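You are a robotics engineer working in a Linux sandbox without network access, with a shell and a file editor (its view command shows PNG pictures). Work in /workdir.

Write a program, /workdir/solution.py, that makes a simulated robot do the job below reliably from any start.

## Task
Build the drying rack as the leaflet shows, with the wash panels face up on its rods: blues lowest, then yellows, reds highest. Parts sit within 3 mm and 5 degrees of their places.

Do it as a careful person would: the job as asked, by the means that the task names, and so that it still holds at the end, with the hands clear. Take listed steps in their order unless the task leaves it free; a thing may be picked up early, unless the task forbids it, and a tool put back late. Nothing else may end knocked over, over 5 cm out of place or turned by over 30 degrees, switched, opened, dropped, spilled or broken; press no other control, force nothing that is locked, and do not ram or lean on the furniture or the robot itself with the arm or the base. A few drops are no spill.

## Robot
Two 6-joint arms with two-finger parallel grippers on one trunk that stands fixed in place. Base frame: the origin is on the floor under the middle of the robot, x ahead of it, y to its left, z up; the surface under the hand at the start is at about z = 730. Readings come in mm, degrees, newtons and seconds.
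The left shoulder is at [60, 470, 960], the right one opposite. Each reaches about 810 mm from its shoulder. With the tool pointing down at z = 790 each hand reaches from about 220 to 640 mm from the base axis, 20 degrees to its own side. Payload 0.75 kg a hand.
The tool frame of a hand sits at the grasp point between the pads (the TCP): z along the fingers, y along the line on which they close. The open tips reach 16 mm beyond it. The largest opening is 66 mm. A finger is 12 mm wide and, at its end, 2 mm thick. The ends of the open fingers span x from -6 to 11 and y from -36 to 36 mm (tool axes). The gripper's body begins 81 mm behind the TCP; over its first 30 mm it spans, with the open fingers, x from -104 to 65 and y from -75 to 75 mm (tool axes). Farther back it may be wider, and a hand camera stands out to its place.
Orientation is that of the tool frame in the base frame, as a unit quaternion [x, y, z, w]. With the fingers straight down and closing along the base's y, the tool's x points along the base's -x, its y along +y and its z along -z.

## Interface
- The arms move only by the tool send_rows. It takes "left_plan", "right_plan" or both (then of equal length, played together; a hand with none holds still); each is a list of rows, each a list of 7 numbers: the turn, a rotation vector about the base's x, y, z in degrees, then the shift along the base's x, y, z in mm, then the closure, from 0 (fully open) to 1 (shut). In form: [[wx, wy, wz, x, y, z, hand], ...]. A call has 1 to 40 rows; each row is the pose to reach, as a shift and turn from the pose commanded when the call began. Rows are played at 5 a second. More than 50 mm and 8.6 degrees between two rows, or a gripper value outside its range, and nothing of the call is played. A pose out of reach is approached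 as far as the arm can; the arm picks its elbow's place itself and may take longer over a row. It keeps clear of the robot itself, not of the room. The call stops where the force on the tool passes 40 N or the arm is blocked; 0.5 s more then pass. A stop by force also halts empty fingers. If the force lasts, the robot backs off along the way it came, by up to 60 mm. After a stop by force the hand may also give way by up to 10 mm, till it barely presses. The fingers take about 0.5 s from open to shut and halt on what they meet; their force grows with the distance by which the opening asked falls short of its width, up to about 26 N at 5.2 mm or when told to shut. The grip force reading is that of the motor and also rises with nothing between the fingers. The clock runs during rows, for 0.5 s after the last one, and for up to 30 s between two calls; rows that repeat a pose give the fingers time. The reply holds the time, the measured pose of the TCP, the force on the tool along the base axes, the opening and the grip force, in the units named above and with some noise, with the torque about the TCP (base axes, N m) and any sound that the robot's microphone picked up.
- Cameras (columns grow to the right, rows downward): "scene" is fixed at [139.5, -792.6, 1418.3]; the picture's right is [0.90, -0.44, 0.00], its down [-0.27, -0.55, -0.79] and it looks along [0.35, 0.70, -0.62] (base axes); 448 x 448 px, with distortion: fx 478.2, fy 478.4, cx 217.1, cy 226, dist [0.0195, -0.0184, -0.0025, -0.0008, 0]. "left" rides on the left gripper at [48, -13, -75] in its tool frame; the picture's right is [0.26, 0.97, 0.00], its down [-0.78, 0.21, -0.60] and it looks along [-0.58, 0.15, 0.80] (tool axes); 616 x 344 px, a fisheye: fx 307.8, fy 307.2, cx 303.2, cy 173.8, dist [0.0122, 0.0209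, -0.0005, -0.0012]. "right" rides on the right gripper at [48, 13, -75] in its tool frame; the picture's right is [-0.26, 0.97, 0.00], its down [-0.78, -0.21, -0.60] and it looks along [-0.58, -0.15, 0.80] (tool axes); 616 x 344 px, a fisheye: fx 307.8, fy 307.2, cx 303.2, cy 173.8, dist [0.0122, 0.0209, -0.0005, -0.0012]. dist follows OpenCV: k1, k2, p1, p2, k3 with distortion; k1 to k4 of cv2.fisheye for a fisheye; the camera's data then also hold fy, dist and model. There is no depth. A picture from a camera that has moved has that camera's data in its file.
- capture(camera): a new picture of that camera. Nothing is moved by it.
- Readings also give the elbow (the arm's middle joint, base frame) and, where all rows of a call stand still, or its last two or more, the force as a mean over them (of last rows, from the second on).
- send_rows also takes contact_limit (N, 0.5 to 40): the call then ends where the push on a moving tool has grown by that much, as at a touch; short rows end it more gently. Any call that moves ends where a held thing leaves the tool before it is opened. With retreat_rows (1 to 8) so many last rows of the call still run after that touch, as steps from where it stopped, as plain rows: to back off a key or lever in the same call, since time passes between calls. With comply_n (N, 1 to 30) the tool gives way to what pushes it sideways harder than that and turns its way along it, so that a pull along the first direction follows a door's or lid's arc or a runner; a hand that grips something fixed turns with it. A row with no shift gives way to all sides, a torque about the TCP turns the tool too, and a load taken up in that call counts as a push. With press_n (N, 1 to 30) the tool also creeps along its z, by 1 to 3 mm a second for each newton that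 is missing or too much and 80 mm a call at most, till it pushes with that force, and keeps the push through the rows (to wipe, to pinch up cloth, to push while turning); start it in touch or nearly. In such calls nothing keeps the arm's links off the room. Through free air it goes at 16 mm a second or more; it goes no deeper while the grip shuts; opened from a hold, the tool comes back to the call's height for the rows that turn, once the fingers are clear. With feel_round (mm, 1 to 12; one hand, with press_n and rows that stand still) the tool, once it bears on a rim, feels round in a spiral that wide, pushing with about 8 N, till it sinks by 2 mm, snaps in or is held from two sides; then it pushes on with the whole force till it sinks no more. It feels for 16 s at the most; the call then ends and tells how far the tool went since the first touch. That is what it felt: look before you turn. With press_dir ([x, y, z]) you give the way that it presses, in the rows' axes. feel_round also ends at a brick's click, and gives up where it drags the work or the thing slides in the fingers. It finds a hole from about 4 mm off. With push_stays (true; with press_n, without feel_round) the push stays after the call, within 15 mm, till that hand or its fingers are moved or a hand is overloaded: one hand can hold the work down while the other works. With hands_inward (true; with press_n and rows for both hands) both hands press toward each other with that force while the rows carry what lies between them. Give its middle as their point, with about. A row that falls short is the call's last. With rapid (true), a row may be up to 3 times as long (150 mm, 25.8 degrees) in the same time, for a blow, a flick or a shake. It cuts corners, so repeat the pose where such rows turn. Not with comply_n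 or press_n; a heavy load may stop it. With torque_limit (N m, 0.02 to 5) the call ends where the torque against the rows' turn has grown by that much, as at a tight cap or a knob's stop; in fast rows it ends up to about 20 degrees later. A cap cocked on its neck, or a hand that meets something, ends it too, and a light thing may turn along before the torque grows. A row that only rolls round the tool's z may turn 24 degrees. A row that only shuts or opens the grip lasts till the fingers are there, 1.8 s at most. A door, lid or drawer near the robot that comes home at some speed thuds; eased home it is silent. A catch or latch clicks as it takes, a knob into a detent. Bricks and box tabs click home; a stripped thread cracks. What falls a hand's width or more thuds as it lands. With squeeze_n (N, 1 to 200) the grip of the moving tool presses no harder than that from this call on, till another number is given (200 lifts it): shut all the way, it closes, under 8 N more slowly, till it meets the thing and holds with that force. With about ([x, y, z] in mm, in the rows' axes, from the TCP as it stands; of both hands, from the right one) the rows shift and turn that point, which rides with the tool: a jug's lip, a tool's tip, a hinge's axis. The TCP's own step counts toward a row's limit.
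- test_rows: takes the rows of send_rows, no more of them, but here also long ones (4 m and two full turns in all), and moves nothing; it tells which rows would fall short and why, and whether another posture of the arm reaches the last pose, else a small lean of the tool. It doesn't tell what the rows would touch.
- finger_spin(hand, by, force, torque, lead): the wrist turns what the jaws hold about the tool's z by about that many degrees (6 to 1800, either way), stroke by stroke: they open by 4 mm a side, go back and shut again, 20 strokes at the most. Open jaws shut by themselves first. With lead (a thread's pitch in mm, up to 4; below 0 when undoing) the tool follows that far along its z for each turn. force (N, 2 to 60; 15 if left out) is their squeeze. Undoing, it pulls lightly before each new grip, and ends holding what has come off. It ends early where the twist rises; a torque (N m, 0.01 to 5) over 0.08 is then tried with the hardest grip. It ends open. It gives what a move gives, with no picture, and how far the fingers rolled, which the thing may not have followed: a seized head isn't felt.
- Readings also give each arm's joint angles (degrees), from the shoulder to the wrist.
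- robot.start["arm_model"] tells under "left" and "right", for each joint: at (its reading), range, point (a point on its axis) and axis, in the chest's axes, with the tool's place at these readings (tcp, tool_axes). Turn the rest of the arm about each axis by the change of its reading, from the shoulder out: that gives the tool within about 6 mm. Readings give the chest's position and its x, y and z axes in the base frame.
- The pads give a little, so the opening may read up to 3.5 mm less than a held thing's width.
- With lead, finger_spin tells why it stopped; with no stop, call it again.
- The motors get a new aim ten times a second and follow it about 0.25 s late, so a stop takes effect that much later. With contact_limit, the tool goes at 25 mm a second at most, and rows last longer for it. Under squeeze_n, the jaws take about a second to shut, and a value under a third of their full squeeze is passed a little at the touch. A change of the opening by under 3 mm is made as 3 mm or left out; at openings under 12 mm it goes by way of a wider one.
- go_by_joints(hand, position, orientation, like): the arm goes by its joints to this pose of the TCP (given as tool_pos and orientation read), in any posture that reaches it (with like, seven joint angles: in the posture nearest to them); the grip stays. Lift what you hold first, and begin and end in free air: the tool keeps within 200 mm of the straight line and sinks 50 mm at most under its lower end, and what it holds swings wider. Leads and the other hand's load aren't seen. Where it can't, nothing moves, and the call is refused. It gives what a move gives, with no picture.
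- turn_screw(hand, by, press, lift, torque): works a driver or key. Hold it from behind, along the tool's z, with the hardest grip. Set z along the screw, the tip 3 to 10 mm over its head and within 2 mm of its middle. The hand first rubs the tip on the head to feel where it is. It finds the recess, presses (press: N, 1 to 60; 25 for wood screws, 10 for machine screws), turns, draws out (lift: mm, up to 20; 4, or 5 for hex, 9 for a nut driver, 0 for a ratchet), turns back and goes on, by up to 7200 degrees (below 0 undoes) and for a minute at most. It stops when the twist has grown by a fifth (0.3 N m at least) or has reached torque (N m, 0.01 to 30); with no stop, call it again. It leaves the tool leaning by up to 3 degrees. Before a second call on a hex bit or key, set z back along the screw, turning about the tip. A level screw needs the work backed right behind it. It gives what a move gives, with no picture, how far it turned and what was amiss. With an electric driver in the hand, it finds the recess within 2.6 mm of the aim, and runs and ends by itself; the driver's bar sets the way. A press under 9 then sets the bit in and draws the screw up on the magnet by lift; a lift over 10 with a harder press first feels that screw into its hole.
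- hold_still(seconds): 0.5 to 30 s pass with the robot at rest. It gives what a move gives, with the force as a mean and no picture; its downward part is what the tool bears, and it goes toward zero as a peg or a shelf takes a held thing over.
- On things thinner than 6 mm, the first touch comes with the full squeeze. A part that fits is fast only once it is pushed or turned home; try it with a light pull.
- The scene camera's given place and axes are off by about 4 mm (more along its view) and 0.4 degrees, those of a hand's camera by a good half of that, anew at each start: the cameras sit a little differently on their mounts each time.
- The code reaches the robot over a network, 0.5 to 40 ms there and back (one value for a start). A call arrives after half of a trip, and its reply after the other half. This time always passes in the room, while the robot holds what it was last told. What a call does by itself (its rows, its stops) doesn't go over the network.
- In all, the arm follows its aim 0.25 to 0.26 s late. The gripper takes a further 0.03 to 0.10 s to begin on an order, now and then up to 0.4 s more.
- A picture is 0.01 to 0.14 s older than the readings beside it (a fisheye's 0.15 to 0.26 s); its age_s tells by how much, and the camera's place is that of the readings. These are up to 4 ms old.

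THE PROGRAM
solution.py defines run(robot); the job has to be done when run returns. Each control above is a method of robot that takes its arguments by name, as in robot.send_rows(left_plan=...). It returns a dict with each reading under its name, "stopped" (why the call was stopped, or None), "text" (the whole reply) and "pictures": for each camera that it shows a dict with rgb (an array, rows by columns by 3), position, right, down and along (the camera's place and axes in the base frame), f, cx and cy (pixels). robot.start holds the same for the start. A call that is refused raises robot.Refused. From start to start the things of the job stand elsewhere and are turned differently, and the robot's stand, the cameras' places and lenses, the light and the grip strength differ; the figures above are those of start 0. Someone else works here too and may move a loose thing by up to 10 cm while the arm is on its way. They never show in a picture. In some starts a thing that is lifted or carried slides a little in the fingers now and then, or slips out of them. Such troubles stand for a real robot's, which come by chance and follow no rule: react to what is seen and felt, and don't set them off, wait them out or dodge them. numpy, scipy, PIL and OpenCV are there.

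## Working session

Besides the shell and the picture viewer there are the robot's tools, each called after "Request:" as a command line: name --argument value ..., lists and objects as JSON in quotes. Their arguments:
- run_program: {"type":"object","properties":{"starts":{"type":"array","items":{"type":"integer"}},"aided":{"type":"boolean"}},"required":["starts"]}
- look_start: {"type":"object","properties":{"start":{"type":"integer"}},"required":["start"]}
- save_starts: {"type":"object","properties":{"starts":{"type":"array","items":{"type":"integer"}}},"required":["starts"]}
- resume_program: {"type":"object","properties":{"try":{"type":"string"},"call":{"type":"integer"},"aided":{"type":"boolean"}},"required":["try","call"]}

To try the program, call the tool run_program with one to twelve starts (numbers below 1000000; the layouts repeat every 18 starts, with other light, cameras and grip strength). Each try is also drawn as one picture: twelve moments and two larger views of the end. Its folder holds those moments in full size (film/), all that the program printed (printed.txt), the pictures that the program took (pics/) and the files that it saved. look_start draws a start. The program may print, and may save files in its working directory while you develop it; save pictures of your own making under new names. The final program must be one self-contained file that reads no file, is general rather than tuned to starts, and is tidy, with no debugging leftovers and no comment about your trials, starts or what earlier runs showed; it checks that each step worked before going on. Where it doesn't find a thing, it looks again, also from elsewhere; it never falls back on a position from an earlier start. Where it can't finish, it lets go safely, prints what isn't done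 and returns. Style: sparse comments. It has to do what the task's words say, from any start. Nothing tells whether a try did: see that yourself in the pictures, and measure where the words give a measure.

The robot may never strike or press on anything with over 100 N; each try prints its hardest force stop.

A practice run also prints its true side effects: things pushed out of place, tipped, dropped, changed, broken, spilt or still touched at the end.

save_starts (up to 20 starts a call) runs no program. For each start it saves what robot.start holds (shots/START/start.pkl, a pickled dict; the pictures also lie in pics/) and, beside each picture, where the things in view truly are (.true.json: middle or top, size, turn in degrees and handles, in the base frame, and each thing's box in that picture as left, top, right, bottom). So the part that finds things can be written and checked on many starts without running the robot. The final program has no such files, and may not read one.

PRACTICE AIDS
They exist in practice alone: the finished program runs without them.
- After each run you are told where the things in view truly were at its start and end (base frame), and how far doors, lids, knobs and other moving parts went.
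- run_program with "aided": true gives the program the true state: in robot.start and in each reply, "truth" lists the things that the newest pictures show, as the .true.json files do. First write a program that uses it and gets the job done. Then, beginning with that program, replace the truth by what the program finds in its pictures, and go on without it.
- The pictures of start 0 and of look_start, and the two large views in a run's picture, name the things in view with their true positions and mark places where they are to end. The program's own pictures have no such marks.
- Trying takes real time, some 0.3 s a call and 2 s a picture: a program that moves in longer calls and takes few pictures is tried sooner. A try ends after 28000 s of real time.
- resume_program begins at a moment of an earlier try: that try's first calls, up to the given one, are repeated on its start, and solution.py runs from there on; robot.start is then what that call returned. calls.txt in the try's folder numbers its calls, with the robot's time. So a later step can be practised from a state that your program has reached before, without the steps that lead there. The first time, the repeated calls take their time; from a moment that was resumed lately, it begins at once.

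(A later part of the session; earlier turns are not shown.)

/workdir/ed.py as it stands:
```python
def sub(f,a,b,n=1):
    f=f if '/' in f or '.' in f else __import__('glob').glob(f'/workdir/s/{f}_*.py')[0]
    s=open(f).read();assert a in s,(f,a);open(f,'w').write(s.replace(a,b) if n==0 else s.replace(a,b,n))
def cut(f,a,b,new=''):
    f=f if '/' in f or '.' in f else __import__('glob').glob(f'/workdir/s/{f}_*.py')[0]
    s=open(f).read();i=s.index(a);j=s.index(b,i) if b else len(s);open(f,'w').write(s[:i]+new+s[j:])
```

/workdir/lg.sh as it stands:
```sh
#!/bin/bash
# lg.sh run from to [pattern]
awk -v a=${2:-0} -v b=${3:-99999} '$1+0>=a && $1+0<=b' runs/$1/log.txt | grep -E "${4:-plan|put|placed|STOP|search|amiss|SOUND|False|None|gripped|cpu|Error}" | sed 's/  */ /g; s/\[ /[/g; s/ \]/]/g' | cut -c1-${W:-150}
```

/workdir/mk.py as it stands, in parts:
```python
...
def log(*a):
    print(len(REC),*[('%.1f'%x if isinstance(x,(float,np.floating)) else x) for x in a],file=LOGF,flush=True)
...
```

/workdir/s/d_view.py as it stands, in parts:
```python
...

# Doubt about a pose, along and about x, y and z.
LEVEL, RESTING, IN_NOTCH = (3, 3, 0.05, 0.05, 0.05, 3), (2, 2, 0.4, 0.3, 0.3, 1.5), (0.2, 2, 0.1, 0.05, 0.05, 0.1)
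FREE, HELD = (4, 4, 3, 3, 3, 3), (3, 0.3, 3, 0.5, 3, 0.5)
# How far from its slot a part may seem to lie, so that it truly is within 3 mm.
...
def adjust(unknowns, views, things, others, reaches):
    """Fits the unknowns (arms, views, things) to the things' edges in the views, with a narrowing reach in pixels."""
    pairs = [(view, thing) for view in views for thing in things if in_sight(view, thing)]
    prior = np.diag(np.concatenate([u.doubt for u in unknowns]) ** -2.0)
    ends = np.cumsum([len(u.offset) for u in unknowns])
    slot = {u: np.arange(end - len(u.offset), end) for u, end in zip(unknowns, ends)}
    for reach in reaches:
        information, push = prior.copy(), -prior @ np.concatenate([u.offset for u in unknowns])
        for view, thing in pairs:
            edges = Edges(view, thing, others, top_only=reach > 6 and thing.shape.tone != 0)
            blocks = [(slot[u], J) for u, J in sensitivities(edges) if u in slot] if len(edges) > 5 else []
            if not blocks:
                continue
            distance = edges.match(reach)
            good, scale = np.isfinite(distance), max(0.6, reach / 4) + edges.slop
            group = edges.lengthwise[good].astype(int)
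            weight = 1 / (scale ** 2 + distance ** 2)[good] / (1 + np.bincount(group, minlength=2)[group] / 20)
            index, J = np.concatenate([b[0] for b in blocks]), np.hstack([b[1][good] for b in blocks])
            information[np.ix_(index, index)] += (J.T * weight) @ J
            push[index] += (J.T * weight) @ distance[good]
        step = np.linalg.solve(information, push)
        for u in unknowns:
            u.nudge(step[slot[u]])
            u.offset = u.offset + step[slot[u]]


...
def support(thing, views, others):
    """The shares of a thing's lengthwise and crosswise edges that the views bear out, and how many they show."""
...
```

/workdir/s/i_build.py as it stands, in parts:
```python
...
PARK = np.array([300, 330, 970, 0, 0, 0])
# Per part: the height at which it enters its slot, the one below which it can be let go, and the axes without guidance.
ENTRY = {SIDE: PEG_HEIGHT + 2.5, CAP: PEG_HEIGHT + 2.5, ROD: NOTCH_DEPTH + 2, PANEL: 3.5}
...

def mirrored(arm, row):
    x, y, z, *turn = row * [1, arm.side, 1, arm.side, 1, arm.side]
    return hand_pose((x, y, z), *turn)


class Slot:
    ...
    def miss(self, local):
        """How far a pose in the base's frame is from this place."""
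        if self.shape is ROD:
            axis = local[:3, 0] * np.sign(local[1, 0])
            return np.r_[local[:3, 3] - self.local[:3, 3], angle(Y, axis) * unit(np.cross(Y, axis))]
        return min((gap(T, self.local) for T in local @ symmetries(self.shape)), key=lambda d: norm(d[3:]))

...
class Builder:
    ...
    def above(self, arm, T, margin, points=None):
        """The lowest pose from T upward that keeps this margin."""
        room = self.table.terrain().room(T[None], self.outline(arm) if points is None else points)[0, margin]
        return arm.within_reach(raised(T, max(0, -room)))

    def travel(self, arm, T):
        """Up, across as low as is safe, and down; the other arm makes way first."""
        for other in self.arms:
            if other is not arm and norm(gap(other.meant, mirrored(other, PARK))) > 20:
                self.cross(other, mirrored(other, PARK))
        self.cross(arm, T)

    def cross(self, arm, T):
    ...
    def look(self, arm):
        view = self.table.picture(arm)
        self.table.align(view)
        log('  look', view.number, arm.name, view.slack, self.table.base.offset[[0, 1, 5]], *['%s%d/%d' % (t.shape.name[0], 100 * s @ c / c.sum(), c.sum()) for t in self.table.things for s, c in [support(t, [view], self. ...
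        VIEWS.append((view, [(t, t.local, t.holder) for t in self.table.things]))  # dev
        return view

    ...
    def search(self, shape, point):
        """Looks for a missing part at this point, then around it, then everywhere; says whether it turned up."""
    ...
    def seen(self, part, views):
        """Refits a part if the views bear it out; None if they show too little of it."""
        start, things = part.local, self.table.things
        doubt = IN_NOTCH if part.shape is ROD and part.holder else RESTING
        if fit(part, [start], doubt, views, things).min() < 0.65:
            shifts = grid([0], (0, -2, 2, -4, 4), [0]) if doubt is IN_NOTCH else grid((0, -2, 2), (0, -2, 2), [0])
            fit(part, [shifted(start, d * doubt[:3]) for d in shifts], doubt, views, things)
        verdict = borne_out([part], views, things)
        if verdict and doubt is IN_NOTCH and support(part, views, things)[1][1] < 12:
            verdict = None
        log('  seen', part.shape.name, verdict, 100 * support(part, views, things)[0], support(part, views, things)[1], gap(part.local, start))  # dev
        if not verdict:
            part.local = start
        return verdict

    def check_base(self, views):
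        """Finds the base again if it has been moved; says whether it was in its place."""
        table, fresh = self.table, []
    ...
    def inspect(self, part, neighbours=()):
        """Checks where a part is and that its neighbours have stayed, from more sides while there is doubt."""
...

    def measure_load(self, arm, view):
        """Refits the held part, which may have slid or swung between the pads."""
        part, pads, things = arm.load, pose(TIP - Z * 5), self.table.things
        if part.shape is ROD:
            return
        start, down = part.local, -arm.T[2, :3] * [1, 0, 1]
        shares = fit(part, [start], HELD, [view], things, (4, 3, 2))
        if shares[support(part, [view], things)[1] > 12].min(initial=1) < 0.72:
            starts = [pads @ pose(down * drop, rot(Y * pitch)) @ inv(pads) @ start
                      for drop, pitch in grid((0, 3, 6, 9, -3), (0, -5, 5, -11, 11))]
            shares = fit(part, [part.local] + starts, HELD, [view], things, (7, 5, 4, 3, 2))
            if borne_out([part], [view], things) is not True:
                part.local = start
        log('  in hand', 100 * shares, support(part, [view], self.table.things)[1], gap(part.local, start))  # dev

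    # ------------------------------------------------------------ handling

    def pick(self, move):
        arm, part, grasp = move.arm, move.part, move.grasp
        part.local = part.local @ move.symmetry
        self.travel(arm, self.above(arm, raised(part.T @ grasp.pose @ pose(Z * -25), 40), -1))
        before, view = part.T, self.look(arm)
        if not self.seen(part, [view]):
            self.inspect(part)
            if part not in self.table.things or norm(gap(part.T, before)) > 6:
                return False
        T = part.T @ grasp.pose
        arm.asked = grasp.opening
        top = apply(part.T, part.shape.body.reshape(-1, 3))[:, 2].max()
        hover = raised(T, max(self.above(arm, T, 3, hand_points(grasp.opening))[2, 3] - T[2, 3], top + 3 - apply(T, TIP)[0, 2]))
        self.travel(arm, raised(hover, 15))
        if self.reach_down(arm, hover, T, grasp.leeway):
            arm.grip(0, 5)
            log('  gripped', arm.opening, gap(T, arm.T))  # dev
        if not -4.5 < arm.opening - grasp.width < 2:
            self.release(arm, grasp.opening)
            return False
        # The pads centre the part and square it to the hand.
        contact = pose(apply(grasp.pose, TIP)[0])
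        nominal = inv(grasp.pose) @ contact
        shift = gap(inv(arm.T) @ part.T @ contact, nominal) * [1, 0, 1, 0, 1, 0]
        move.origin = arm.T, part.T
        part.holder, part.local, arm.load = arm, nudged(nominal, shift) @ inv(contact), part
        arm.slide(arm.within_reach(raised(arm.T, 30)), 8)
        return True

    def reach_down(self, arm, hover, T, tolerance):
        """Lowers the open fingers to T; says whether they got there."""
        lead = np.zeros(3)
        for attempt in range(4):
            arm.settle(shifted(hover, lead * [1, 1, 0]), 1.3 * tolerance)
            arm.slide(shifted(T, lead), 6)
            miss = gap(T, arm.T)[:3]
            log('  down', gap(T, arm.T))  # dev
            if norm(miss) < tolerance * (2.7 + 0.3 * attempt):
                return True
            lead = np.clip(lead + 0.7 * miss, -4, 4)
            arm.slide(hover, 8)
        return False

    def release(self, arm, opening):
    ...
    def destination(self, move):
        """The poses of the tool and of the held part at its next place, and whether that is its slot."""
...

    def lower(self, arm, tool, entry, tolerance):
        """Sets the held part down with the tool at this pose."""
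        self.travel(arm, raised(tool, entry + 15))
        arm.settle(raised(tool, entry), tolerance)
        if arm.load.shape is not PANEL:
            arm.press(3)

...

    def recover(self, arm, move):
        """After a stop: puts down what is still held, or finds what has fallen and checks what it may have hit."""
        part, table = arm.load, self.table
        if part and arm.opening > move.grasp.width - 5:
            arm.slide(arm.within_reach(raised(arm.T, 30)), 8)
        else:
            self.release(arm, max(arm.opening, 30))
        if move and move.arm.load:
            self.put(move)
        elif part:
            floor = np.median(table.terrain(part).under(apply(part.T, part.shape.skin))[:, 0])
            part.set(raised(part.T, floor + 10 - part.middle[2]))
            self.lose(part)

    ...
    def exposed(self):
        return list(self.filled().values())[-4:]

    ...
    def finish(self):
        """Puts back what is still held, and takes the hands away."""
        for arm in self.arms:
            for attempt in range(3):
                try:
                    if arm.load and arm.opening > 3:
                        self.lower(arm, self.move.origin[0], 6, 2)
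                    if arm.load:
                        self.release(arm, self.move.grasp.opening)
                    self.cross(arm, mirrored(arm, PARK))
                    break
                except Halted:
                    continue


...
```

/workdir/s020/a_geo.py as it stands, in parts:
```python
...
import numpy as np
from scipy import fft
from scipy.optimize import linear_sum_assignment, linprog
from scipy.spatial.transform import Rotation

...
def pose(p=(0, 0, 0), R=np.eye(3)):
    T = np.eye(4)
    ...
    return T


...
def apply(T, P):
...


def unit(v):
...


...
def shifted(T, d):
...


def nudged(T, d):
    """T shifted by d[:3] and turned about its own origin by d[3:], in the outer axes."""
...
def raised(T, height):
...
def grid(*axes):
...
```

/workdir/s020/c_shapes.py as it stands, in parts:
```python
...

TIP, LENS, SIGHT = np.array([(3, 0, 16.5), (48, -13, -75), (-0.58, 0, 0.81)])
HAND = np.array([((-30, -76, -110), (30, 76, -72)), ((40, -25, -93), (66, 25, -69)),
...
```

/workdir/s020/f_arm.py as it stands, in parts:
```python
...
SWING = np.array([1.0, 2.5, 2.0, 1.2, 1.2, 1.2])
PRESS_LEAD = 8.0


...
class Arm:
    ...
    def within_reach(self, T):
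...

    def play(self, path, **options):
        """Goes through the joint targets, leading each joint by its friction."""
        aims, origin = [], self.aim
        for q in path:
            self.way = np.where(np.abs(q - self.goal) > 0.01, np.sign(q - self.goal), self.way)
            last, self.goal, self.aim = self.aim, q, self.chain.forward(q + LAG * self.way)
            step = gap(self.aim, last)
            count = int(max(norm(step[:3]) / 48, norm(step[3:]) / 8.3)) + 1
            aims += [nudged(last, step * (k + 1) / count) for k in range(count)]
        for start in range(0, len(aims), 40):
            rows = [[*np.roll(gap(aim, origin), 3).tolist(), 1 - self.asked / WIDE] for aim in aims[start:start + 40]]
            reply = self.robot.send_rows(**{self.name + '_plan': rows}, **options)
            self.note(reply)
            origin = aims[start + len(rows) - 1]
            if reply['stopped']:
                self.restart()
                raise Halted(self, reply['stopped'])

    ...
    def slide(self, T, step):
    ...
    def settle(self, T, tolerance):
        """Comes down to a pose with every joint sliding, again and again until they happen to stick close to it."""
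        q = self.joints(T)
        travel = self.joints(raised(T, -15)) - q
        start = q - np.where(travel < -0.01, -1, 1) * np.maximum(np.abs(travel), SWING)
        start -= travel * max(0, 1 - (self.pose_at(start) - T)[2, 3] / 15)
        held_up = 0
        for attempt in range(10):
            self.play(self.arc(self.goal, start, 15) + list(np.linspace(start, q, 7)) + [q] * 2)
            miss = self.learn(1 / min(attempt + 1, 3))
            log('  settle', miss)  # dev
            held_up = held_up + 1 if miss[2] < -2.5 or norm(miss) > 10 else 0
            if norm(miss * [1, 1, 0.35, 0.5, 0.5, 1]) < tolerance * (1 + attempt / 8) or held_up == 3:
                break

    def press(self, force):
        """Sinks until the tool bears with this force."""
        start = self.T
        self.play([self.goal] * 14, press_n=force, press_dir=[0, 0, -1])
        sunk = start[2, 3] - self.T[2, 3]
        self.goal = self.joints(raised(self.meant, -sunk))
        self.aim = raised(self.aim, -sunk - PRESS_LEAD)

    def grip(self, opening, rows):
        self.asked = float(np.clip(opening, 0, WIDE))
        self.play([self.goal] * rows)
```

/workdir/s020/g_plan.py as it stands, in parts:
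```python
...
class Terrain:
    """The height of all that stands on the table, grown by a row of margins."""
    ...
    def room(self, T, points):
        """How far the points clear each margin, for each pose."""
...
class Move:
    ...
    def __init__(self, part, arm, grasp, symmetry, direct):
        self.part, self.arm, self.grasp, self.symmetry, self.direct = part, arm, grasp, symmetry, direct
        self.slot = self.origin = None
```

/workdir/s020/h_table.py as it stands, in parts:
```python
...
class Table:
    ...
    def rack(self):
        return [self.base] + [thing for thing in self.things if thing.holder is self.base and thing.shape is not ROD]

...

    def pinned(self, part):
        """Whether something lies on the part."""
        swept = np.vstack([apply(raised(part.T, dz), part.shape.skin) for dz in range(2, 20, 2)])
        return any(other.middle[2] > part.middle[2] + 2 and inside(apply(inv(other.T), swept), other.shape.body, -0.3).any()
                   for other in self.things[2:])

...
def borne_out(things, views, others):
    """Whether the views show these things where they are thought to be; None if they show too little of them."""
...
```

```bash
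cd /workdir && cat ed.py && cat > e5.py <<'E'
from ed import *
sub('a','from scipy import fft\n','from scipy import fft\nfrom scipy.linalg import block_diag\n')
sub('d',"FREE, HELD = (4, 4, 3, 3, 3, 3), (3, 0.3, 3, 0.5, 3, 0.5)","FREE = (4, 4, 3, 3, 3, 3)")
sub('d',"# Doubt about a pose, along and about x, y and z.","# Doubt about a pose: along and about x, y and z, or else as six nudges.")
sub('d',"    prior = np.diag(np.concatenate([u.doubt for u in unknowns]) ** -2.0)\n",
"""    spread = block_diag(*[u.doubt if np.ndim(u.doubt) == 2 else np.diag(u.doubt) for u in unknowns])
    prior = np.linalg.inv(spread.T @ spread)
""")
sub('f',"PRESS_LEAD = 8.0\n","")
cut('f',"    def press(self, force):","    def grip(","")
sub('f',"def play(self, path, **options):","def play(self, path):")
sub('f',"rows}, **options)","rows})")
sub('h','''        return [self.base] + [thing for thing in self.things if thing.holder is self.base and thing.shape is not ROD]''',
'''        return [self.base] + [thing for thing in self.things if thing.holder is self.base and thing.shape in (SIDE, CAP)]''')
sub('h','''    def pinned(self, part):''','''    def lift_out(self, part):
        """Corrects a fit that has sunk into the mat or the table."""
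        sunk = -Terrain([self.mat]).room(part.T[None], part.shape.skin)[0, 0]
        part.set(raised(part.T, max(0, sunk)))

    def pinned(self, part):''')
cut('i',"# Per part: the height at which","def mirrored",'''# Parts are let go this high above their places: the soft arm would shake the rack if it touched it.
FALL = {SIDE: PEG_HEIGHT + 5, CAP: PEG_HEIGHT + 5, ROD: NOTCH_DEPTH + 2, PANEL: 7}
# The axes along which nothing guides a part, and where to aim next if it misses the pegs.
LOOSE = {SIDE: np.zeros(3), CAP: np.zeros(3), ROD: Y, PANEL: X + Y}
DITHER = np.array([0 * X, 0 * X, 1.5 * X, -1.5 * X, 3 * X, -3 * X])


''')
cut('i',"    def measure_load(","    # ------------------------------------------------------------ handling",'''    def measure_load(self, move, view):
        """Refits the held part, which may have slid down or swung between the pads."""
        part, things = move.part, self.table.things
        if part.shape is ROD:
            return
        start, down, lever = part.local, unit(-move.arm.T[2, :3] * [1, 0, 1]), part.local[:3, 3] - PADS
        doubt = np.array([np.r_[shift, 0, 0, 0] for shift in (3 * down, 0.4 * np.cross(Y, down), 0.3 * Y)]
                         + [np.r_[np.radians(np.cross(turn, lever)), turn] for turn in (3 * Y, 0.6 * X, 0.6 * Z)])
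        shares = fit(part, [move.held], doubt, [view], things, (4, 3, 2))
        if shares[support(part, [view], things)[1] > 12].min(initial=1) < 0.72:
            starts = [pose(PADS + down * drop, rot(Y * pitch)) @ pose(-PADS) @ move.held
                      for drop, pitch in grid((0, 3, 6, 9), (0, -5, 5, -11, 11))]
            shares = fit(part, [part.local, start] + starts, doubt, [view], things, (7, 5, 4, 3, 2))
            if borne_out([part], [view], things) is not True:
                part.local = start
        log('  in hand', 100 * shares, support(part, [view], self.table.things)[1], gap(move.arm.T @ part.local, move.arm.T @ move.held))  # dev

''')
sub('c',"TIP, LENS, SIGHT = np.array([(3, 0, 16.5), (48, -13, -75), (-0.58, 0, 0.81)])","TIP, PADS, LENS, SIGHT = np.array([(3, 0, 16.5), (3, 0, 11.5), (48, -13, -75), (-0.58, 0, 0.81)])")
sub('g',"self.slot = self.origin = None","self.slot = self.origin = self.held = None")
sub('i','''            part.local = start
        return verdict
''','''            part.local = start
        elif not part.holder:
            self.table.lift_out(part)
        return verdict
''')
cut('i',"        if self.reach_down(arm, hover, T, grasp.leeway):","    def reach_down",'''        if self.reach_down(arm, hover, T, grasp.leeway):
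            move.origin = arm.T, part.T
            if self.lift(move):
                return True
        self.release(arm, grasp.opening)
        return False

    def lift(self, move):
        """Shuts the fingers and lifts the part, if it is between them."""
        arm, part, grasp = move.arm, move.part, move.grasp
        arm.grip(0, 5)
        log('  gripped', arm.opening, gap(part.T @ grasp.pose, arm.T))  # dev
        if not -4.5 < arm.opening - grasp.width < 2:
            return False
        # The pads centre the part and square it to the hand.
        contact = pose(apply(grasp.pose, TIP)[0])
        nominal = inv(grasp.pose) @ contact
        shift = gap(inv(arm.T) @ part.T @ contact, nominal) * [1, 0, 1, 0, 1, 0]
        move.held = nudged(nominal, shift) @ inv(contact)
        part.holder, part.local, arm.load = arm, move.held, part
        arm.slide(arm.within_reach(raised(arm.T, 30)), 8)
        return True

''')
cut('i',"    def lower(self","    def recover",'''    def hover(self, arm, tool, tolerance):
        self.travel(arm, raised(tool, 15))
        arm.settle(tool, tolerance)

    def set_down(self, arm, tool):
        self.hover(arm, raised(tool, 6), 1.5)
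        arm.slide(tool, 3)

    def drop_onto_pegs(self, move, T):
        """Lets the part fall between barely opened fingers; takes it up again if it has stayed on the pegs."""
        arm, part = move.arm, move.part
        aloft = raised(part.T, T[2, 3] + PEG_HEIGHT - part.T[2, 3])
        arm.grip(move.grasp.width + 4.5, 4)
        view, before = self.look(arm), part.T
        starts = [T, aloft] + [raised(aloft, -4) @ pose(R=rot(Y * pitch)) for pitch in (-4.5, 4.5)]
        fit(part, [inv(arm.T) @ start for start in starts], (1.5, 1, 1, 1, 1, 1), [view], self.table.things, (7, 5, 4, 3, 2))
        log('  caged', gap(part.T, T), 100 * support(part, [view], self.table.things)[0], support(part, [view], self.table.things)[1])  # dev
        if gap(part.T, T)[2] < 3:
            return True
        stands = part.T
        arm.slide(raised(arm.meant, gap(stands, before)[2]), 3)
        part.local = inv(arm.T) @ stands
        return not self.lift(move)

    def put(self, move):
        """Brings the held part to its slot, or to a berth: on the way, or if it won't go in."""
        arm, part, shape = move.arm, move.part, move.part.shape
        self.measure_load(move, self.look(arm))
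        for attempt in range(len(DITHER) + 1):
            move.slot = move.slot if attempt < len(DITHER) else None
            self.travel(arm, self.above(arm, self.destination(move)[0] @ pose(SIGHT * -100), -1))
            view = self.look(arm)
            self.measure_load(move, view)
            self.check_base([view])
            tool, T, final = self.destination(move)
            if not final:
                self.set_down(arm, raised(tool, 6 * (T[2, 3] > MAT_Z + SIDE_HEIGHT)))
                break
            self.hover(arm, shifted(tool, DITHER[attempt] + Z * FALL[shape]), 0.65)
            log('  put', gap(part.T, T))  # dev
            if LOOSE[shape].any() or self.drop_onto_pegs(move, T):
                T = shifted(T, gap(part.T, T)[:3] * LOOSE[shape])
                break
        self.release(arm, move.grasp.opening)
        neighbours = self.exposed() if final else []
        part.set(T, self.table.base if final else None)
        part.leeway, part.tries = min(1.5 + 0.2 * part.tries, LEEWAY), part.tries + final
        self.inspect(part, [other for other in neighbours if other is not part])
        log('  placed', move.slot.miss(inv(self.table.base.T) @ part.T) if final else part.middle)  # dev

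''')
sub('i',"self.lower(arm, self.move.origin[0], 6, 2)","self.set_down(arm, self.move.origin[0])")
sub('f',"norm(miss * [1, 1, 0.35, 0.5, 0.5, 1])","norm(miss * [1, 1, 0.25, 0.5, 0.5, 1])")
E
python e5.py && python mk.py dev && grep -n "HELD\|ENTRY\|LET_GO\|TRIM\|lower(" s/*.py
```

```text
def sub(f,a,b,n=1):
    f=f if '/' in f or '.' in f else __import__('glob').glob(f'/workdir/s/{f}_*.py')[0]
    s=open(f).read();assert a in s,(f,a);open(f,'w').write(s.replace(a,b) if n==0 else s.replace(a,b,n))
def cut(f,a,b,new=''):
    f=f if '/' in f or '.' in f else __import__('glob').glob(f'/workdir/s/{f}_*.py')[0]
    s=open(f).read();i=s.index(a);j=s.index(b,i) if b else len(s);open(f,'w').write(s[:i]+new+s[j:])
1669 lines
```

Request:
run_program --starts '[40,42,44,45,49,51]'

```text
start 40: the program ran to its end; ended at 3683 s after 1605 calls; force stops 0; side effects: none; picture: runs/022_start40/film.png
truly, at the start (base frame, mm): notched side middle [625.0, 120.0, 765.0], turned -90.0 degrees; rack rod middle [400.0, 240.0, 754.0], turned -90.0 degrees; ultramarine wash panel middle [464.0, -330.0, 753.0], turned -90.0 degrees; notched side middle [625.0, 168.0, 765.0], turned -90.0 degrees; rack rod middle [440.0, 240.0, 754.0], turned -90.0 degrees; phthalo blue wash panel middle [616.0, -245.0, 753.0], turned -90.0 degrees; notched side middle [625.0, 216.0, 765.0], turned -90.0 degrees; rack rod middle [480.0, 240.0, 754.0], turned -90.0 degrees; gamboge wash panel middle [464.0, -415.0, 753.0], turned -90.0 degrees; notched side middle [625.0, 264.0, 765.0], turned -90.0 degrees; rack rod middle [520.0, 240.0, 754.0], turned -90.0 degrees; lemon yellow wash panel middle [616.0, -330.0, 753.0], turned -90.0 degrees; notched side middle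 [625.0, 312.0, 765.0], turned -90.0 degrees; rack rod middle [400.0, -45.0, 754.0], turned -90.0 degrees; scarlet wash panel middle [616.0, -415.0, 753.0], turned -90.0 degrees; notched side middle [625.0, 360.0, 765.0], turned -90.0 degrees
truly, at the end (base frame, mm): notched side middle [602.0, 45.0, 783.0], turned -90.0 degrees; rack rod middle [573.0, -42.0, 862.0], turned -90.0 degrees; ultramarine wash panel middle [603.0, -10.0, 797.0], turned -91.0 degrees; notched side middle [602.0, -135.0, 783.0], turned 90.0 degrees; rack rod middle [629.0, -44.0, 862.0], turned -90.0 degrees; phthalo blue wash panel middle [603.0, -81.0, 797.0], turned -90.0 degrees; notched side middle [602.0, 45.0, 819.0], turned -90.0 degrees; rack rod middle [573.0, -45.0, 826.0], turned -90.0 degrees; gamboge wash panel middle [603.0, -9.0, 833.0], turned -90.0 degrees; notched side middle [602.0, 46.0, 855.0], turned -90.0 degrees; rack rod middle [629.0, -46.0, 826.0], turned -90.0 degrees; lemon yellow wash panel middle [602.0, -80.0, 833.0], turned -91.0 degrees; notched side middle [601.0, -135.0, 855.0], turned 90.0 degrees; rack rod middle [574.0, -45.0, 790.0], turned -90.0 degrees; scarlet wash panel middle [614.0, -10.0, 869.0], turned -94.0 degrees; notched side middle [601.0, -135.0, 819.0], turned 90.0 degrees
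Stopped: a cap is out of reach. Not in place: the near rod, 120 mm up; the left scarlet panel, 124 mm up; the left cap, 126 mm up; the right cap, 126 mm up

start 42: the program ran to its end; ended at 554 s after 258 calls; force stops 0; side effects: none; picture: runs/022_start42/film.png
truly, at the start (base frame, mm): notched side middle [575.0, 170.0, 765.0], turned -90.0 degrees; rack rod middle [350.0, 290.0, 754.0], turned -90.0 degrees; ultramarine wash panel middle [414.0, -280.0, 753.0], turned -90.0 degrees; notched side middle [575.0, 218.0, 765.0], turned -90.0 degrees; rack rod middle [390.0, 290.0, 754.0], turned -90.0 degrees; phthalo blue wash panel middle [566.0, -195.0, 753.0], turned -90.0 degrees; notched side middle [575.0, 266.0, 765.0], turned -90.0 degrees; rack rod middle [430.0, 290.0, 754.0], turned -90.0 degrees; gamboge wash panel middle [414.0, -365.0, 753.0], turned -90.0 degrees; notched side middle [575.0, 314.0, 765.0], turned -90.0 degrees; rack rod middle [470.0, 290.0, 754.0], turned -90.0 degrees; lemon yellow wash panel middle [566.0, -280.0, 753.0], turned -90.0 degrees; notched side middle [575.0, 362.0, 765.0], turned -90.0 degrees; rack rod middle [350.0, 5.0, 754.0], turned -90.0 degrees; scarlet wash panel middle [566.0, -365.0, 753.0], turned -90.0 degrees; notched side middle [575.0, 410.0, 765.0], turned -90.0 degrees
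truly, at the end (base frame, mm): notched side middle [575.0, 170.0, 765.0], turned -90.0 degrees; rack rod middle [350.0, 290.0, 754.0], turned -90.0 degrees; ultramarine wash panel middle [556.0, 40.0, 797.0], turned -90.0 degrees; notched side middle [575.0, 218.0, 765.0], turned -90.0 degrees; rack rod middle [390.0, 290.0, 754.0], turned -90.0 degrees; phthalo blue wash panel middle [568.0, -193.0, 753.0], turned -90.0 degrees; notched side middle [575.0, 266.0, 765.0], turned -90.0 degrees; rack rod middle [430.0, 290.0, 754.0], turned -90.0 degrees; gamboge wash panel middle [414.0, -365.0, 753.0], turned -90.0 degrees; notched side middle [555.0, 95.0, 783.0], turned -90.0 degrees; rack rod middle [470.0, 290.0, 754.0], turned -90.0 degrees; lemon yellow wash panel middle [566.0, -280.0, 753.0], turned -90.0 degrees; notched side middle [555.0, -85.0, 783.0], turned 90.0 degrees; rack rod middle [526.0, 4.0, 790.0], turned -90.0 degrees; scarlet wash panel middle [566.0, -365.0, 753.0], turned -90.0 degrees; notched side middle [575.0, 410.0, 765.0], turned -90.0 degrees
Stopped: a panel is out of reach. Not in place: the far rod, 48 mm up; the right phthalo panel, 52 mm up; the left side, 54 mm up; the right side, 54 mm up; the far rod, 84 mm up; the near rod, 84 mm up; the left gamboge panel, 88 mm up; the right lemon panel, 88 mm up; the left side, 90 mm up; the right side, 90 mm up; the far rod, 120 mm up; the near rod, 120 mm up; the left scarlet panel, 124 mm up; the right rose panel, 124 mm up; the left cap, 126 mm up; the right cap, 126 mm up

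start 44: the program ran to its end; ended at 2940 s after 1257 calls; force stops 0; side effects: none; picture: runs/022_start44/film.png
truly, at the start (base frame, mm): notched side middle [575.0, 170.0, 765.0], turned -90.0 degrees; rack rod middle [350.0, 290.0, 754.0], turned -90.0 degrees; ultramarine wash panel middle [414.0, -280.0, 753.0], turned -90.0 degrees; notched side middle [575.0, 218.0, 765.0], turned -90.0 degrees; rack rod middle [390.0, 290.0, 754.0], turned -90.0 degrees; phthalo blue wash panel middle [566.0, -195.0, 753.0], turned -90.0 degrees; notched side middle [575.0, 266.0, 765.0], turned -90.0 degrees; rack rod middle [430.0, 290.0, 754.0], turned -90.0 degrees; gamboge wash panel middle [414.0, -365.0, 753.0], turned -90.0 degrees; notched side middle [611.0, 334.0, 765.0], turned 81.0 degrees; rack rod middle [470.0, 290.0, 754.0], turned -90.0 degrees; lemon yellow wash panel middle [566.0, -280.0, 753.0], turned -90.0 degrees; notched side middle [572.0, 470.0, 738.0], turned -86.0 degrees; rack rod middle [350.0, 5.0, 754.0], turned -90.0 degrees; scarlet wash panel middle [566.0, -365.0, 753.0], turned -90.0 degrees; notched side middle [575.0, 410.0, 765.0], turned -90.0 degrees
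truly, at the end (base frame, mm): notched side middle [550.0, 94.0, 855.0], turned -90.0 degrees; rack rod middle [576.0, 4.0, 826.0], turned 90.0 degrees; ultramarine wash panel middle [550.0, 41.0, 797.0], turned -90.0 degrees; notched side middle [548.0, -86.0, 819.0], turned 90.0 degrees; rack rod middle [577.0, 6.0, 862.0], turned 90.0 degrees; phthalo blue wash panel middle [550.0, -32.0, 797.0], turned -90.0 degrees; notched side middle [550.0, 94.0, 819.0], turned -90.0 degrees; rack rod middle [521.0, 4.0, 862.0], turned -91.0 degrees; gamboge wash panel middle [551.0, 39.0, 833.0], turned -91.0 degrees; notched side middle [550.0, 94.0, 783.0], turned 90.0 degrees; rack rod middle [521.0, 7.0, 826.0], turned -91.0 degrees; lemon yellow wash panel middle [549.0, -32.0, 833.0], turned -91.0 degrees; notched side middle [548.0, -86.0, 855.0], turned -90.0 degrees; rack rod middle [577.0, 3.0, 790.0], turned -91.0 degrees; scarlet wash panel middle [550.0, 40.0, 869.0], turned -90.0 degrees; notched side middle [548.0, -86.0, 783.0], turned 90.0 degrees

start 45: the program ran to its end; ended at 1536 s after 697 calls; force stops 0; side effects: none; picture: runs/022_start45/film.png
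truly, at the start (base frame, mm): notched side middle [475.0, 120.0, 765.0], turned -90.0 degrees; rack rod middle [250.0, 240.0, 754.0], turned -90.0 degrees; ultramarine wash panel middle [314.0, -330.0, 753.0], turned -90.0 degrees; notched side middle [475.0, 168.0, 765.0], turned -90.0 degrees; rack rod middle [290.0, 240.0, 754.0], turned -90.0 degrees; phthalo blue wash panel middle [466.0, -245.0, 753.0], turned -90.0 degrees; notched side middle [475.0, 216.0, 765.0], turned -90.0 degrees; rack rod middle [330.0, 240.0, 754.0], turned -90.0 degrees; gamboge wash panel middle [314.0, -415.0, 753.0], turned -90.0 degrees; notched side middle [475.0, 264.0, 765.0], turned -90.0 degrees; rack rod middle [370.0, 240.0, 754.0], turned -90.0 degrees; lemon yellow wash panel middle [466.0, -330.0, 753.0], turned -90.0 degrees; notched side middle [475.0, 312.0, 765.0], turned -90.0 degrees; rack rod middle [250.0, -45.0, 754.0], turned -90.0 degrees; scarlet wash panel middle [466.0, -415.0, 753.0], turned -90.0 degrees; notched side middle [468.0, 383.0, 765.0], turned 65.0 degrees
truly, at the end (base frame, mm): notched side middle [455.0, -135.0, 783.0], turned 90.0 degrees; rack rod middle [427.0, -46.0, 862.0], turned -90.0 degrees; ultramarine wash panel middle [455.0, -10.0, 797.0], turned -90.0 degrees; notched side middle [455.0, -135.0, 819.0], turned 90.0 degrees; rack rod middle [483.0, -44.0, 862.0], turned 90.0 degrees; phthalo blue wash panel middle [455.0, -82.0, 797.0], turned -90.0 degrees; notched side middle [456.0, 45.0, 819.0], turned -90.0 degrees; rack rod middle [427.0, -45.0, 826.0], turned -90.0 degrees; gamboge wash panel middle [455.0, -9.0, 833.0], turned -90.0 degrees; notched side middle [455.0, 45.0, 783.0], turned -90.0 degrees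; rack rod middle [427.0, -44.0, 790.0], turned -90.0 degrees; lemon yellow wash panel middle [454.0, -81.0, 833.0], turned -90.0 degrees; notched side middle [456.0, -135.0, 855.0], turned 90.0 degrees; rack rod middle [484.0, -45.0, 826.0], turned -90.0 degrees; scarlet wash panel middle [456.0, -9.0, 869.0], turned -90.0 degrees; notched side middle [455.0, 45.0, 855.0], turned 90.0 degrees

start 49: the program ran to its end; ended at 1455 s after 653 calls; force stops 0; side effects: none; picture: runs/022_start49/film.png
truly, at the start (base frame, mm): notched side middle [525.0, 170.0, 765.0], turned -90.0 degrees; rack rod middle [300.0, 290.0, 754.0], turned -90.0 degrees; ultramarine wash panel middle [364.0, -280.0, 753.0], turned -90.0 degrees; notched side middle [525.0, 218.0, 765.0], turned -90.0 degrees; rack rod middle [340.0, 290.0, 754.0], turned -90.0 degrees; phthalo blue wash panel middle [516.0, -195.0, 753.0], turned -90.0 degrees; notched side middle [525.0, 266.0, 765.0], turned -90.0 degrees; rack rod middle [380.0, 290.0, 754.0], turned -90.0 degrees; gamboge wash panel middle [364.0, -365.0, 753.0], turned -90.0 degrees; notched side middle [505.0, 327.0, 765.0], turned 91.0 degrees; rack rod middle [420.0, 290.0, 754.0], turned -90.0 degrees; lemon yellow wash panel middle [516.0, -280.0, 753.0], turned -90.0 degrees; notched side middle [523.0, 475.0, 738.0], turned 179.0 degrees; rack rod middle [300.0, 5.0, 754.0], turned -90.0 degrees; scarlet wash panel middle [516.0, -365.0, 753.0], turned -90.0 degrees; notched side middle [525.0, 410.0, 765.0], turned -90.0 degrees
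truly, at the end (base frame, mm): notched side middle [506.0, 95.0, 855.0], turned -90.0 degrees; rack rod middle [477.0, 3.0, 862.0], turned -90.0 degrees; ultramarine wash panel middle [506.0, 40.0, 797.0], turned -90.0 degrees; notched side middle [505.0, -85.0, 819.0], turned 90.0 degrees; rack rod middle [533.0, 4.0, 862.0], turned -90.0 degrees; phthalo blue wash panel middle [505.0, -32.0, 797.0], turned -90.0 degrees; notched side middle [505.0, 95.0, 819.0], turned -90.0 degrees; rack rod middle [477.0, 4.0, 826.0], turned -90.0 degrees; gamboge wash panel middle [505.0, 41.0, 833.0], turned -90.0 degrees; notched side middle [505.0, -85.0, 783.0], turned -90.0 degrees; rack rod middle [533.0, 6.0, 826.0], turned -90.0 degrees; lemon yellow wash panel middle [505.0, -31.0, 833.0], turned -90.0 degrees; notched side middle [505.0, -85.0, 855.0], turned 90.0 degrees; scarlet wash panel middle [506.0, 41.0, 869.0], turned -90.0 degrees; notched side middle [505.0, 95.0, 783.0], turned -90.0 degrees; rack rod middle [477.0, 4.0, 790.0], turned -90.0 degrees

start 51: the program ran to its end; ended at 1916 s after 795 calls; force stops 0; side effects: none; picture: runs/022_start51/film.png
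truly, at the start (base frame, mm): notched side middle [575.0, 220.0, 765.0], turned -90.0 degrees; rack rod middle [350.0, 340.0, 754.0], turned -90.0 degrees; ultramarine wash panel middle [414.0, -230.0, 753.0], turned -90.0 degrees; notched side middle [575.0, 268.0, 765.0], turned -90.0 degrees; rack rod middle [390.0, 340.0, 754.0], turned -90.0 degrees; phthalo blue wash panel middle [566.0, -145.0, 753.0], turned -90.0 degrees; notched side middle [575.0, 316.0, 765.0], turned -90.0 degrees; rack rod middle [430.0, 340.0, 754.0], turned -90.0 degrees; gamboge wash panel middle [414.0, -315.0, 753.0], turned -90.0 degrees; notched side middle [575.0, 364.0, 765.0], turned -90.0 degrees; rack rod middle [470.0, 340.0, 754.0], turned -90.0 degrees; lemon yellow wash panel middle [566.0, -230.0, 753.0], turned -90.0 degrees; notched side middle [575.0, 412.0, 765.0], turned -90.0 degrees; rack rod middle [350.0, 55.0, 754.0], turned -90.0 degrees; scarlet wash panel middle [566.0, -315.0, 753.0], turned -90.0 degrees; notched side middle [575.0, 460.0, 765.0], turned -90.0 degrees
truly, at the end (base frame, mm): notched side middle [555.0, -35.0, 783.0], turned 90.0 degrees; rack rod middle [350.0, 340.0, 754.0], turned -90.0 degrees; ultramarine wash panel middle [503.0, 108.0, 762.0], turned -92.0 degrees; notched side middle [575.0, 268.0, 765.0], turned -90.0 degrees; rack rod middle [390.0, 340.0, 754.0], turned -90.0 degrees; phthalo blue wash panel middle [567.0, -146.0, 753.0], turned -90.0 degrees; notched side middle [575.0, 316.0, 765.0], turned -90.0 degrees; rack rod middle [430.0, 340.0, 754.0], turned -90.0 degrees; gamboge wash panel middle [414.0, -315.0, 753.0], turned -90.0 degrees; notched side middle [575.0, 364.0, 765.0], turned -90.0 degrees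; rack rod middle [446.0, 337.0, 747.0], turned -88.0 degrees; lemon yellow wash panel middle [566.0, -230.0, 753.0], turned -90.0 degrees; notched side middle [555.0, 145.0, 783.0], turned -90.0 degrees; rack rod middle [583.0, 54.0, 790.0], turned -90.0 degrees; scarlet wash panel middle [566.0, -315.0, 753.0], turned -90.0 degrees; notched side middle [575.0, 460.0, 765.0], turned -90.0 degrees
Stopped: a panel was not found. Not in place: the left ultramarine panel, 52 mm up; the right phthalo panel, 52 mm up; the left side, 54 mm up; the right side, 54 mm up; the far rod, 84 mm up; the near rod, 84 mm up; the left gamboge panel, 88 mm up; the right lemon panel, 88 mm up; the left side, 90 mm up; the right side, 90 mm up; the far rod, 120 mm up; the near rod, 120 mm up; the left scarlet panel, 124 mm up; the right rose panel, 124 mm up; the left cap, 126 mm up; the right cap, 126 mm up
```

```bash
cd /workdir && cp -r s s022; python sm.py 022; grep -h " caged " runs/022*/log.txt | awk '{print}' | sed 's/  */ /g' | python -c "
import sys,re,numpy as np
z=[float(re.search(r'\[(.*?)\]',l).group(1).split()[2]) for l in sys.stdin];print(len(z),np.round(sorted(z)))"
```

```text
start40 lS<0.9,-0.3 rS<* rS>0.4,0.2 fR>0.1,-0.5 nR>0.1,0.5 lP>1.8,-0.8 lP>0.3,-1.4 X>* X>* fR>0.0,0.1 lP>1.5,1.8 X>* X>* X>* nR>-0.0,0.6 lP>2.1,-1.1 lP>2.3,0.4 rP>1.1,-0.3 lS<0.1,0.1 X<* lP>1.4,-0.8 lS<-0.5,0.5 rS<* rS>0.6,-0.3 fR<* fR>-0.1,-0.9 nR<-0.1,-0.5 lP>* lP>1.4,-0.3 rP>1.0,0.3 lS<0.2,0.1 rS<* rS>0.1,-0.1 fR<* fR>* fR>* fR>-0.4,1.9 fR>-0.1,0.8 nR<-0.2,0.3 lP>* lP>1.3,-0.4 rP>2.1,0.3 rP>0.8,-0.2 lC<*x6 lC<*x6 lC<*x6 search@1465 lC<-2.5,0.6x6 search@1553 search@1583 INF INF Stopped: a cap is out of reach. Not in place: the near rod, 
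start42 lS<0.1,0.1 rS<* rS>0.3,-0.1 fR<-0.0,-0.6 nR<0.0,-1.2 lP>* lP<1.2,-0.8 rP>0.9,0.7 INF X>* INF Stopped: a panel is out of reach. Not in place: the far rod,
start44 lS<0.6,0.0 rS<* rS>0.2,-2.0 fR>0.0,0.2 nR>0.1,-1.5 nR>0.0,-0.5 lP>-0.1,-1.2 rP>-0.3,-0.5 lS<0.1,0.0 X<* X>* X>* amiss@432 nR>0.0,1.2 lP>2.4,-1.6 lP<0.5,-0.2 rP>0.9,-1.2 lS<-0.1,0.1 rS<* rS>-0.1,-0.7 fR<-0.1,1.0 nR<-0.2,-0.9 lP>* lP>2.2,-1.4 lP<2.0,-1.4 lP<* lP<1.9,0.2 lP<2.3,-0.2 lP<1.7,0.5 X>* X>* fR>-0.1,-0.3 lP>1.5,-1.3 rP>-0.0,-0.1 lS<0.2,0.1x2 rS<* rS>0.3,-1.0 fR<-0.0,0.7 nR<-0.1,-1.4 lP>2.2,-1.1 lP<1.2,-0.6 rP>0.3,-0.9 lC<0.7,-0.2 rC>0.4,-0.9 
start45 DROP@61 search@64 DROP@79 search@82 lS<-0.0,-0.3 rS<* rS>0.4,0.4 fR>-0.0,1.0 nR<-0.1,0.3 lP>1.1,-0.7 rP>1.2,-0.6 amiss@284 lS<0.5,0.6 rS<* rS>0.6,-0.3 fR>0.1,0.1 nR<-0.0,-0.1 lP>* lP>0.5,0.1 rP>1.4,-1.0 rP>0.1,0.3 lS<0.4,1.1 rS<* rS>0.7,-0.4 fR<0.1,0.8 nR<-0.1,-0.6 lP>0.7,-0.1 rP>0.2,-0.2 lC<0.8,1.5 rC>1.1,-0.3 
start49 lS<0.2,-0.3 rS<* rS>0.1,0.3 fR<-0.1,0.2 nR<0.1,0.3 lP>1.2,-0.2 rP>1.0,-0.6 lS<0.5,0.0 rS<* rS>-0.1,-0.3 fR<0.0,-0.3 nR<-0.0,-1.2 lP>* lP>2.2,-0.7 lP<0.7,0.7 rP>0.5,-0.1 lS<0.8,0.4 rS<* rS>0.2,-0.8 fR<-0.1,-1.3 nR<-0.1,-1.3 lP>1.4,-0.1 rP>0.6,-0.9 lC<1.1,0.6 rC>-0.2,-0.5 
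start51 lS<0.7,-0.1 rS<* rS>0.9,-1.3 fR<-0.0,-1.1 nR<-0.0,1.2 amiss@192 lP>* lP<0.9,-0.3 rP>4.1,0.1 X>* X<* X<* fR<-0.1,-0.7 lP<0.9,-0.4 rP>4.4,-0.3 X>* X<* X<* X<* X<* X<* search@583 nR<-0.1,-0.0 search@711 Stopped: a panel was not found. Not in place: the left ultra
61 [-1. -1. -1. -1. -0. -0. -0. -0. -0. -0. -0. -0. -0. -0. -0. -0. -0. -0.
 -0. -0. -0. -0.  0.  0. -0.  0.  0.  0.  0.  0.  0.  0.  0.  0.  0.  1.
  1.  6. 10. 10. 10. 10. 10. 10. 10. 10. 10. 10. 10. 10. 10. 10. 10. 10.
 10. 10. 10. 10. 10. 11. 11.]
```

```bash
cd /workdir && W=130 ./lg.sh 022_start42 215 260 'plan|put|placed|settle|in hand|seen|gripped| to '; echo; W=130 ./lg.sh 022_start51 222 275 'plan|put|placed|settle|in hand|seen|gripped| to '
```

```text
215 settle [-0.1 1.3 0.1 0.3 0.1 -0.1]
217 gripped 50.9 [-1.3 -3.1 -1.2 -0.6 0.2 -0.2]
219 in hand [90.7 73.3] [84. 58.] [0.7 0.3 0.3 0.4 0. -0.2]
219 to True 4.5 [560.1 -30.2 794.6]
221 in hand [81.2 70.] [83. 58.] [0.6 0.3 0.4 0.3 0.1 -0.3]
221 to True 4.5 [560.7 -30.7 794.6]
223 settle [0.2 -1.1 -0.2 0.2 -0. 0.]
224 settle [0.1 -0.2 -0.5 -0. 0.1 -0.2]
224 put [-0.1 0.3 7.5 0. -0.1 0.2]
229 seen panel True [97.1 77.3] [137. 64.] [1.6 0.5 0.2 0.2 0.1 0.3]
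229 seen side True [61.9 86.9] [61. 59.] [-0.1 -0.1 -0.1 -0. -0. -0.]
229 seen rod None [119.4 50.] [29. 0.] [-0.1 0. -0. 0. -0. -0.]
229 seen rod None [113.1 106.9] [26. 11.] [-0.1 0.4 -0. 0. 0. -0.]
229 seen panel True [75. 92.6] [98. 25.] [0.6 0.7 0.1 0.1 -0.1 0.1]
231 seen panel True [90.2 73.8] [274. 124.] [-0.6 -0.1 0.5 0.2 0. -0.]
231 seen rod True [122.4 120.3] [62. 31.] [-0. -0.2 -0. -0. 0. -0.]
231 seen rod True [123.2 128.3] [67. 39.] [-0.1 -0. -0. 0. 0. 0.]
236 seen rod True [122.6 106.9] [125. 91.] [-0.2 -0. -0. -0. 0. 0.]
236 placed [0.9 0.7 0.7 0.4 0.1 0.3]
236 plan None inf False left from [562.8 40.7 796.1] grasp [3. 0. 11.5 0. 0. 0.] 66.0
236 plan None 11.9 False right from [561.9 -30.4 796.1] grasp [-16.8 0. 11.6 0. -32. 0.] 66.0
239 seen panel True [92.1 96.2] [99. 24.] [-0.2 -0.2 0.5 -0. -0. 0.]
241 settle [-0.4 0.4 -0.3 0.1 0.4 0.2]
243 gripped 50.9 [-0.3 -0.9 0.8 0.2 0.3 -0.5]
245 in hand [63.4 63.3] [80. 58.] [-0.8 0.4 1.3 0.3 -1. -0.3]
245 to False 4.9 [571.7 -194.8 752.]
247 in hand [75.3 81.] [79. 61.] [0.4 0.4 0.7 0.4 -0.2 -0.2]
247 to False 5.0 [571.7 -194.8 752.]
249 settle [-0.5 -1.7 -0.3 -0.2 0.1 -0.2]
250 settle [-0.7 0.5 -0.3 -0.3 -0.2 0.4]
256 seen panel True [97.8 95.5] [137. 64.] [1.3 2. -0. 0. 0.2 0.1]
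256 placed [573. -192.8 753.5]
256 plan None inf False left from [561.2 41.3 796.1] grasp [3. 0. 11.5 0. 0. 0.] 66.0

224 seen panel True [96.4 81.8] [137. 64.] [1.1 -0.5 0.5 0.1 -0.1 0.]
224 seen side True [81. 87.1] [40. 60.] [0.2 0.3 -0.3 0.1 0.1 -0.2]
224 seen side True [90. 94.1] [28. 32.] [0.2 -0.5 -0.1 -0. -0.1 -0.5]
224 seen rod None [126. 70.4] [39. 4.] [-0.1 -0.5 -0. -0. 0. 0.]
224 seen rod True [122.8 73.2] [52. 17.] [0. 1. -0. 0. -0. -0.]
230 seen rod True [126. 108.4] [94. 51.] [-0.1 0.4 -0. -0. 0. 0.]
230 placed [0.9 -0.3 0.5 0.1 -0.1 0.]
230 plan the right phthalo panel, 52 mm up 20.9 True right from [564.8 -138.1 753.5] grasp [-53.5 0. 10.9 0. -42. 0.] 66.0
233 seen panel True [95.5 70.8] [108. 63.] [0. -0.1 0. 0. -0. -0.]
235 settle [0.3 -0.3 0.7 0.2 0. -0.]
237 gripped 51.1 [-0.6 -3.2 -0.6 -0.6 0.3 -0.3]
239 in hand [95.8 75.] [94. 54.] [0.3 -1.1 1.4 0.2 -0.4 -1.1]
239 to True 5.9 [553.3 26. 794.6]
241 in hand [91.6 75.] [93. 54.] [0.5 -1.5 1.7 0.3 -0.3 -1.4]
241 to True 5.9 [553.5 26.3 794.6]
243 settle [0.2 -4.9 -6.9 -1.2 0.5 -0.]
244 settle [1.3 1.4 4.1 0.9 -0.4 -0.2]
245 settle [-0.3 -0.4 -1.4 -0.2 -0.2 -0.]
245 put [0.2 0.5 8.2 0.2 0.2 0.]
250 seen panel True [80.3 85.9] [135. 62.] [4.1 -0.1 0.4 0.2 -0.1 0.2]
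250 seen side True [93.8 88.9] [63. 43.] [-0. 0.3 -0.1 0.1 -0.1 0.4]
250 seen rod True [119.2 119.1] [38. 30.] [-0. -1.6 -0. -0. -0. 0.]
250 seen rod True [124.8 115.5] [33. 24.] [0.1 0.1 0. -0. 0. 0.]
250 seen panel True [94.4 96.3] [124. 25.] [0.5 0.1 0.2 0.2 -0. 0.]
253 seen panel True [86. 83.6] [269. 126.] [-0.2 -0.2 0.4 -0.1 0.1 0.1]
253 seen rod True [127.6 119.1] [74. 53.] [-0.1 0. -0. -0. -0. 0.]
255 seen panel True [88.5 74.5] [406. 190.] [-0. -0.1 0.1 -0.1 0. 0.]
255 seen rod True [127.3 116.5] [114. 75.] [-0.1 0. -0.1 -0. 0. 0.]
255 placed [4.1 0.1 0.9 -0.1 -0. 0.4]
255 plan None 23.0 False right from [556.2 26. 797.] grasp [-53.5 0. 10.9 0. -42. 0.] 66.0
258 seen panel True [90.9 70.8] [108. 63.] [-0.9 0. 0.2 -0. -0. 0.]
260 settle [-2. 4.1 0.5 0. 0.2 0.2]
261 settle [-0.9 -1.2 -1.3 -0.2 0.2 -0.2]
262 settle [-0.4 -0.3 2.1 0.1 -0.4 0.2]
264 gripped 51.1 [-0.7 -1.9 -1.4 0.1 0. -0.3]
266 in hand [80.9 71.4] [92. 54.] [-0.1 -0.7 0.3 0.1 0.1 -0.6]
266 to False 7.1 [564.8 -138.1 752.]
268 in hand [96.8 73.2] [92. 54.] [-0.2 -0.8 0.5 0.1 -0. -0.7]
268 to False 7.1 [564.8 -138.1 752.]
270 settle [1.6 0.7 0.6 -0.1 -0.1 -0.1]
271 settle [-1.9 -1.4 0.1 0.1 0.1 -0.1]
272 settle [0.8 0.8 0.9 0.3 0. -0.1]
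```

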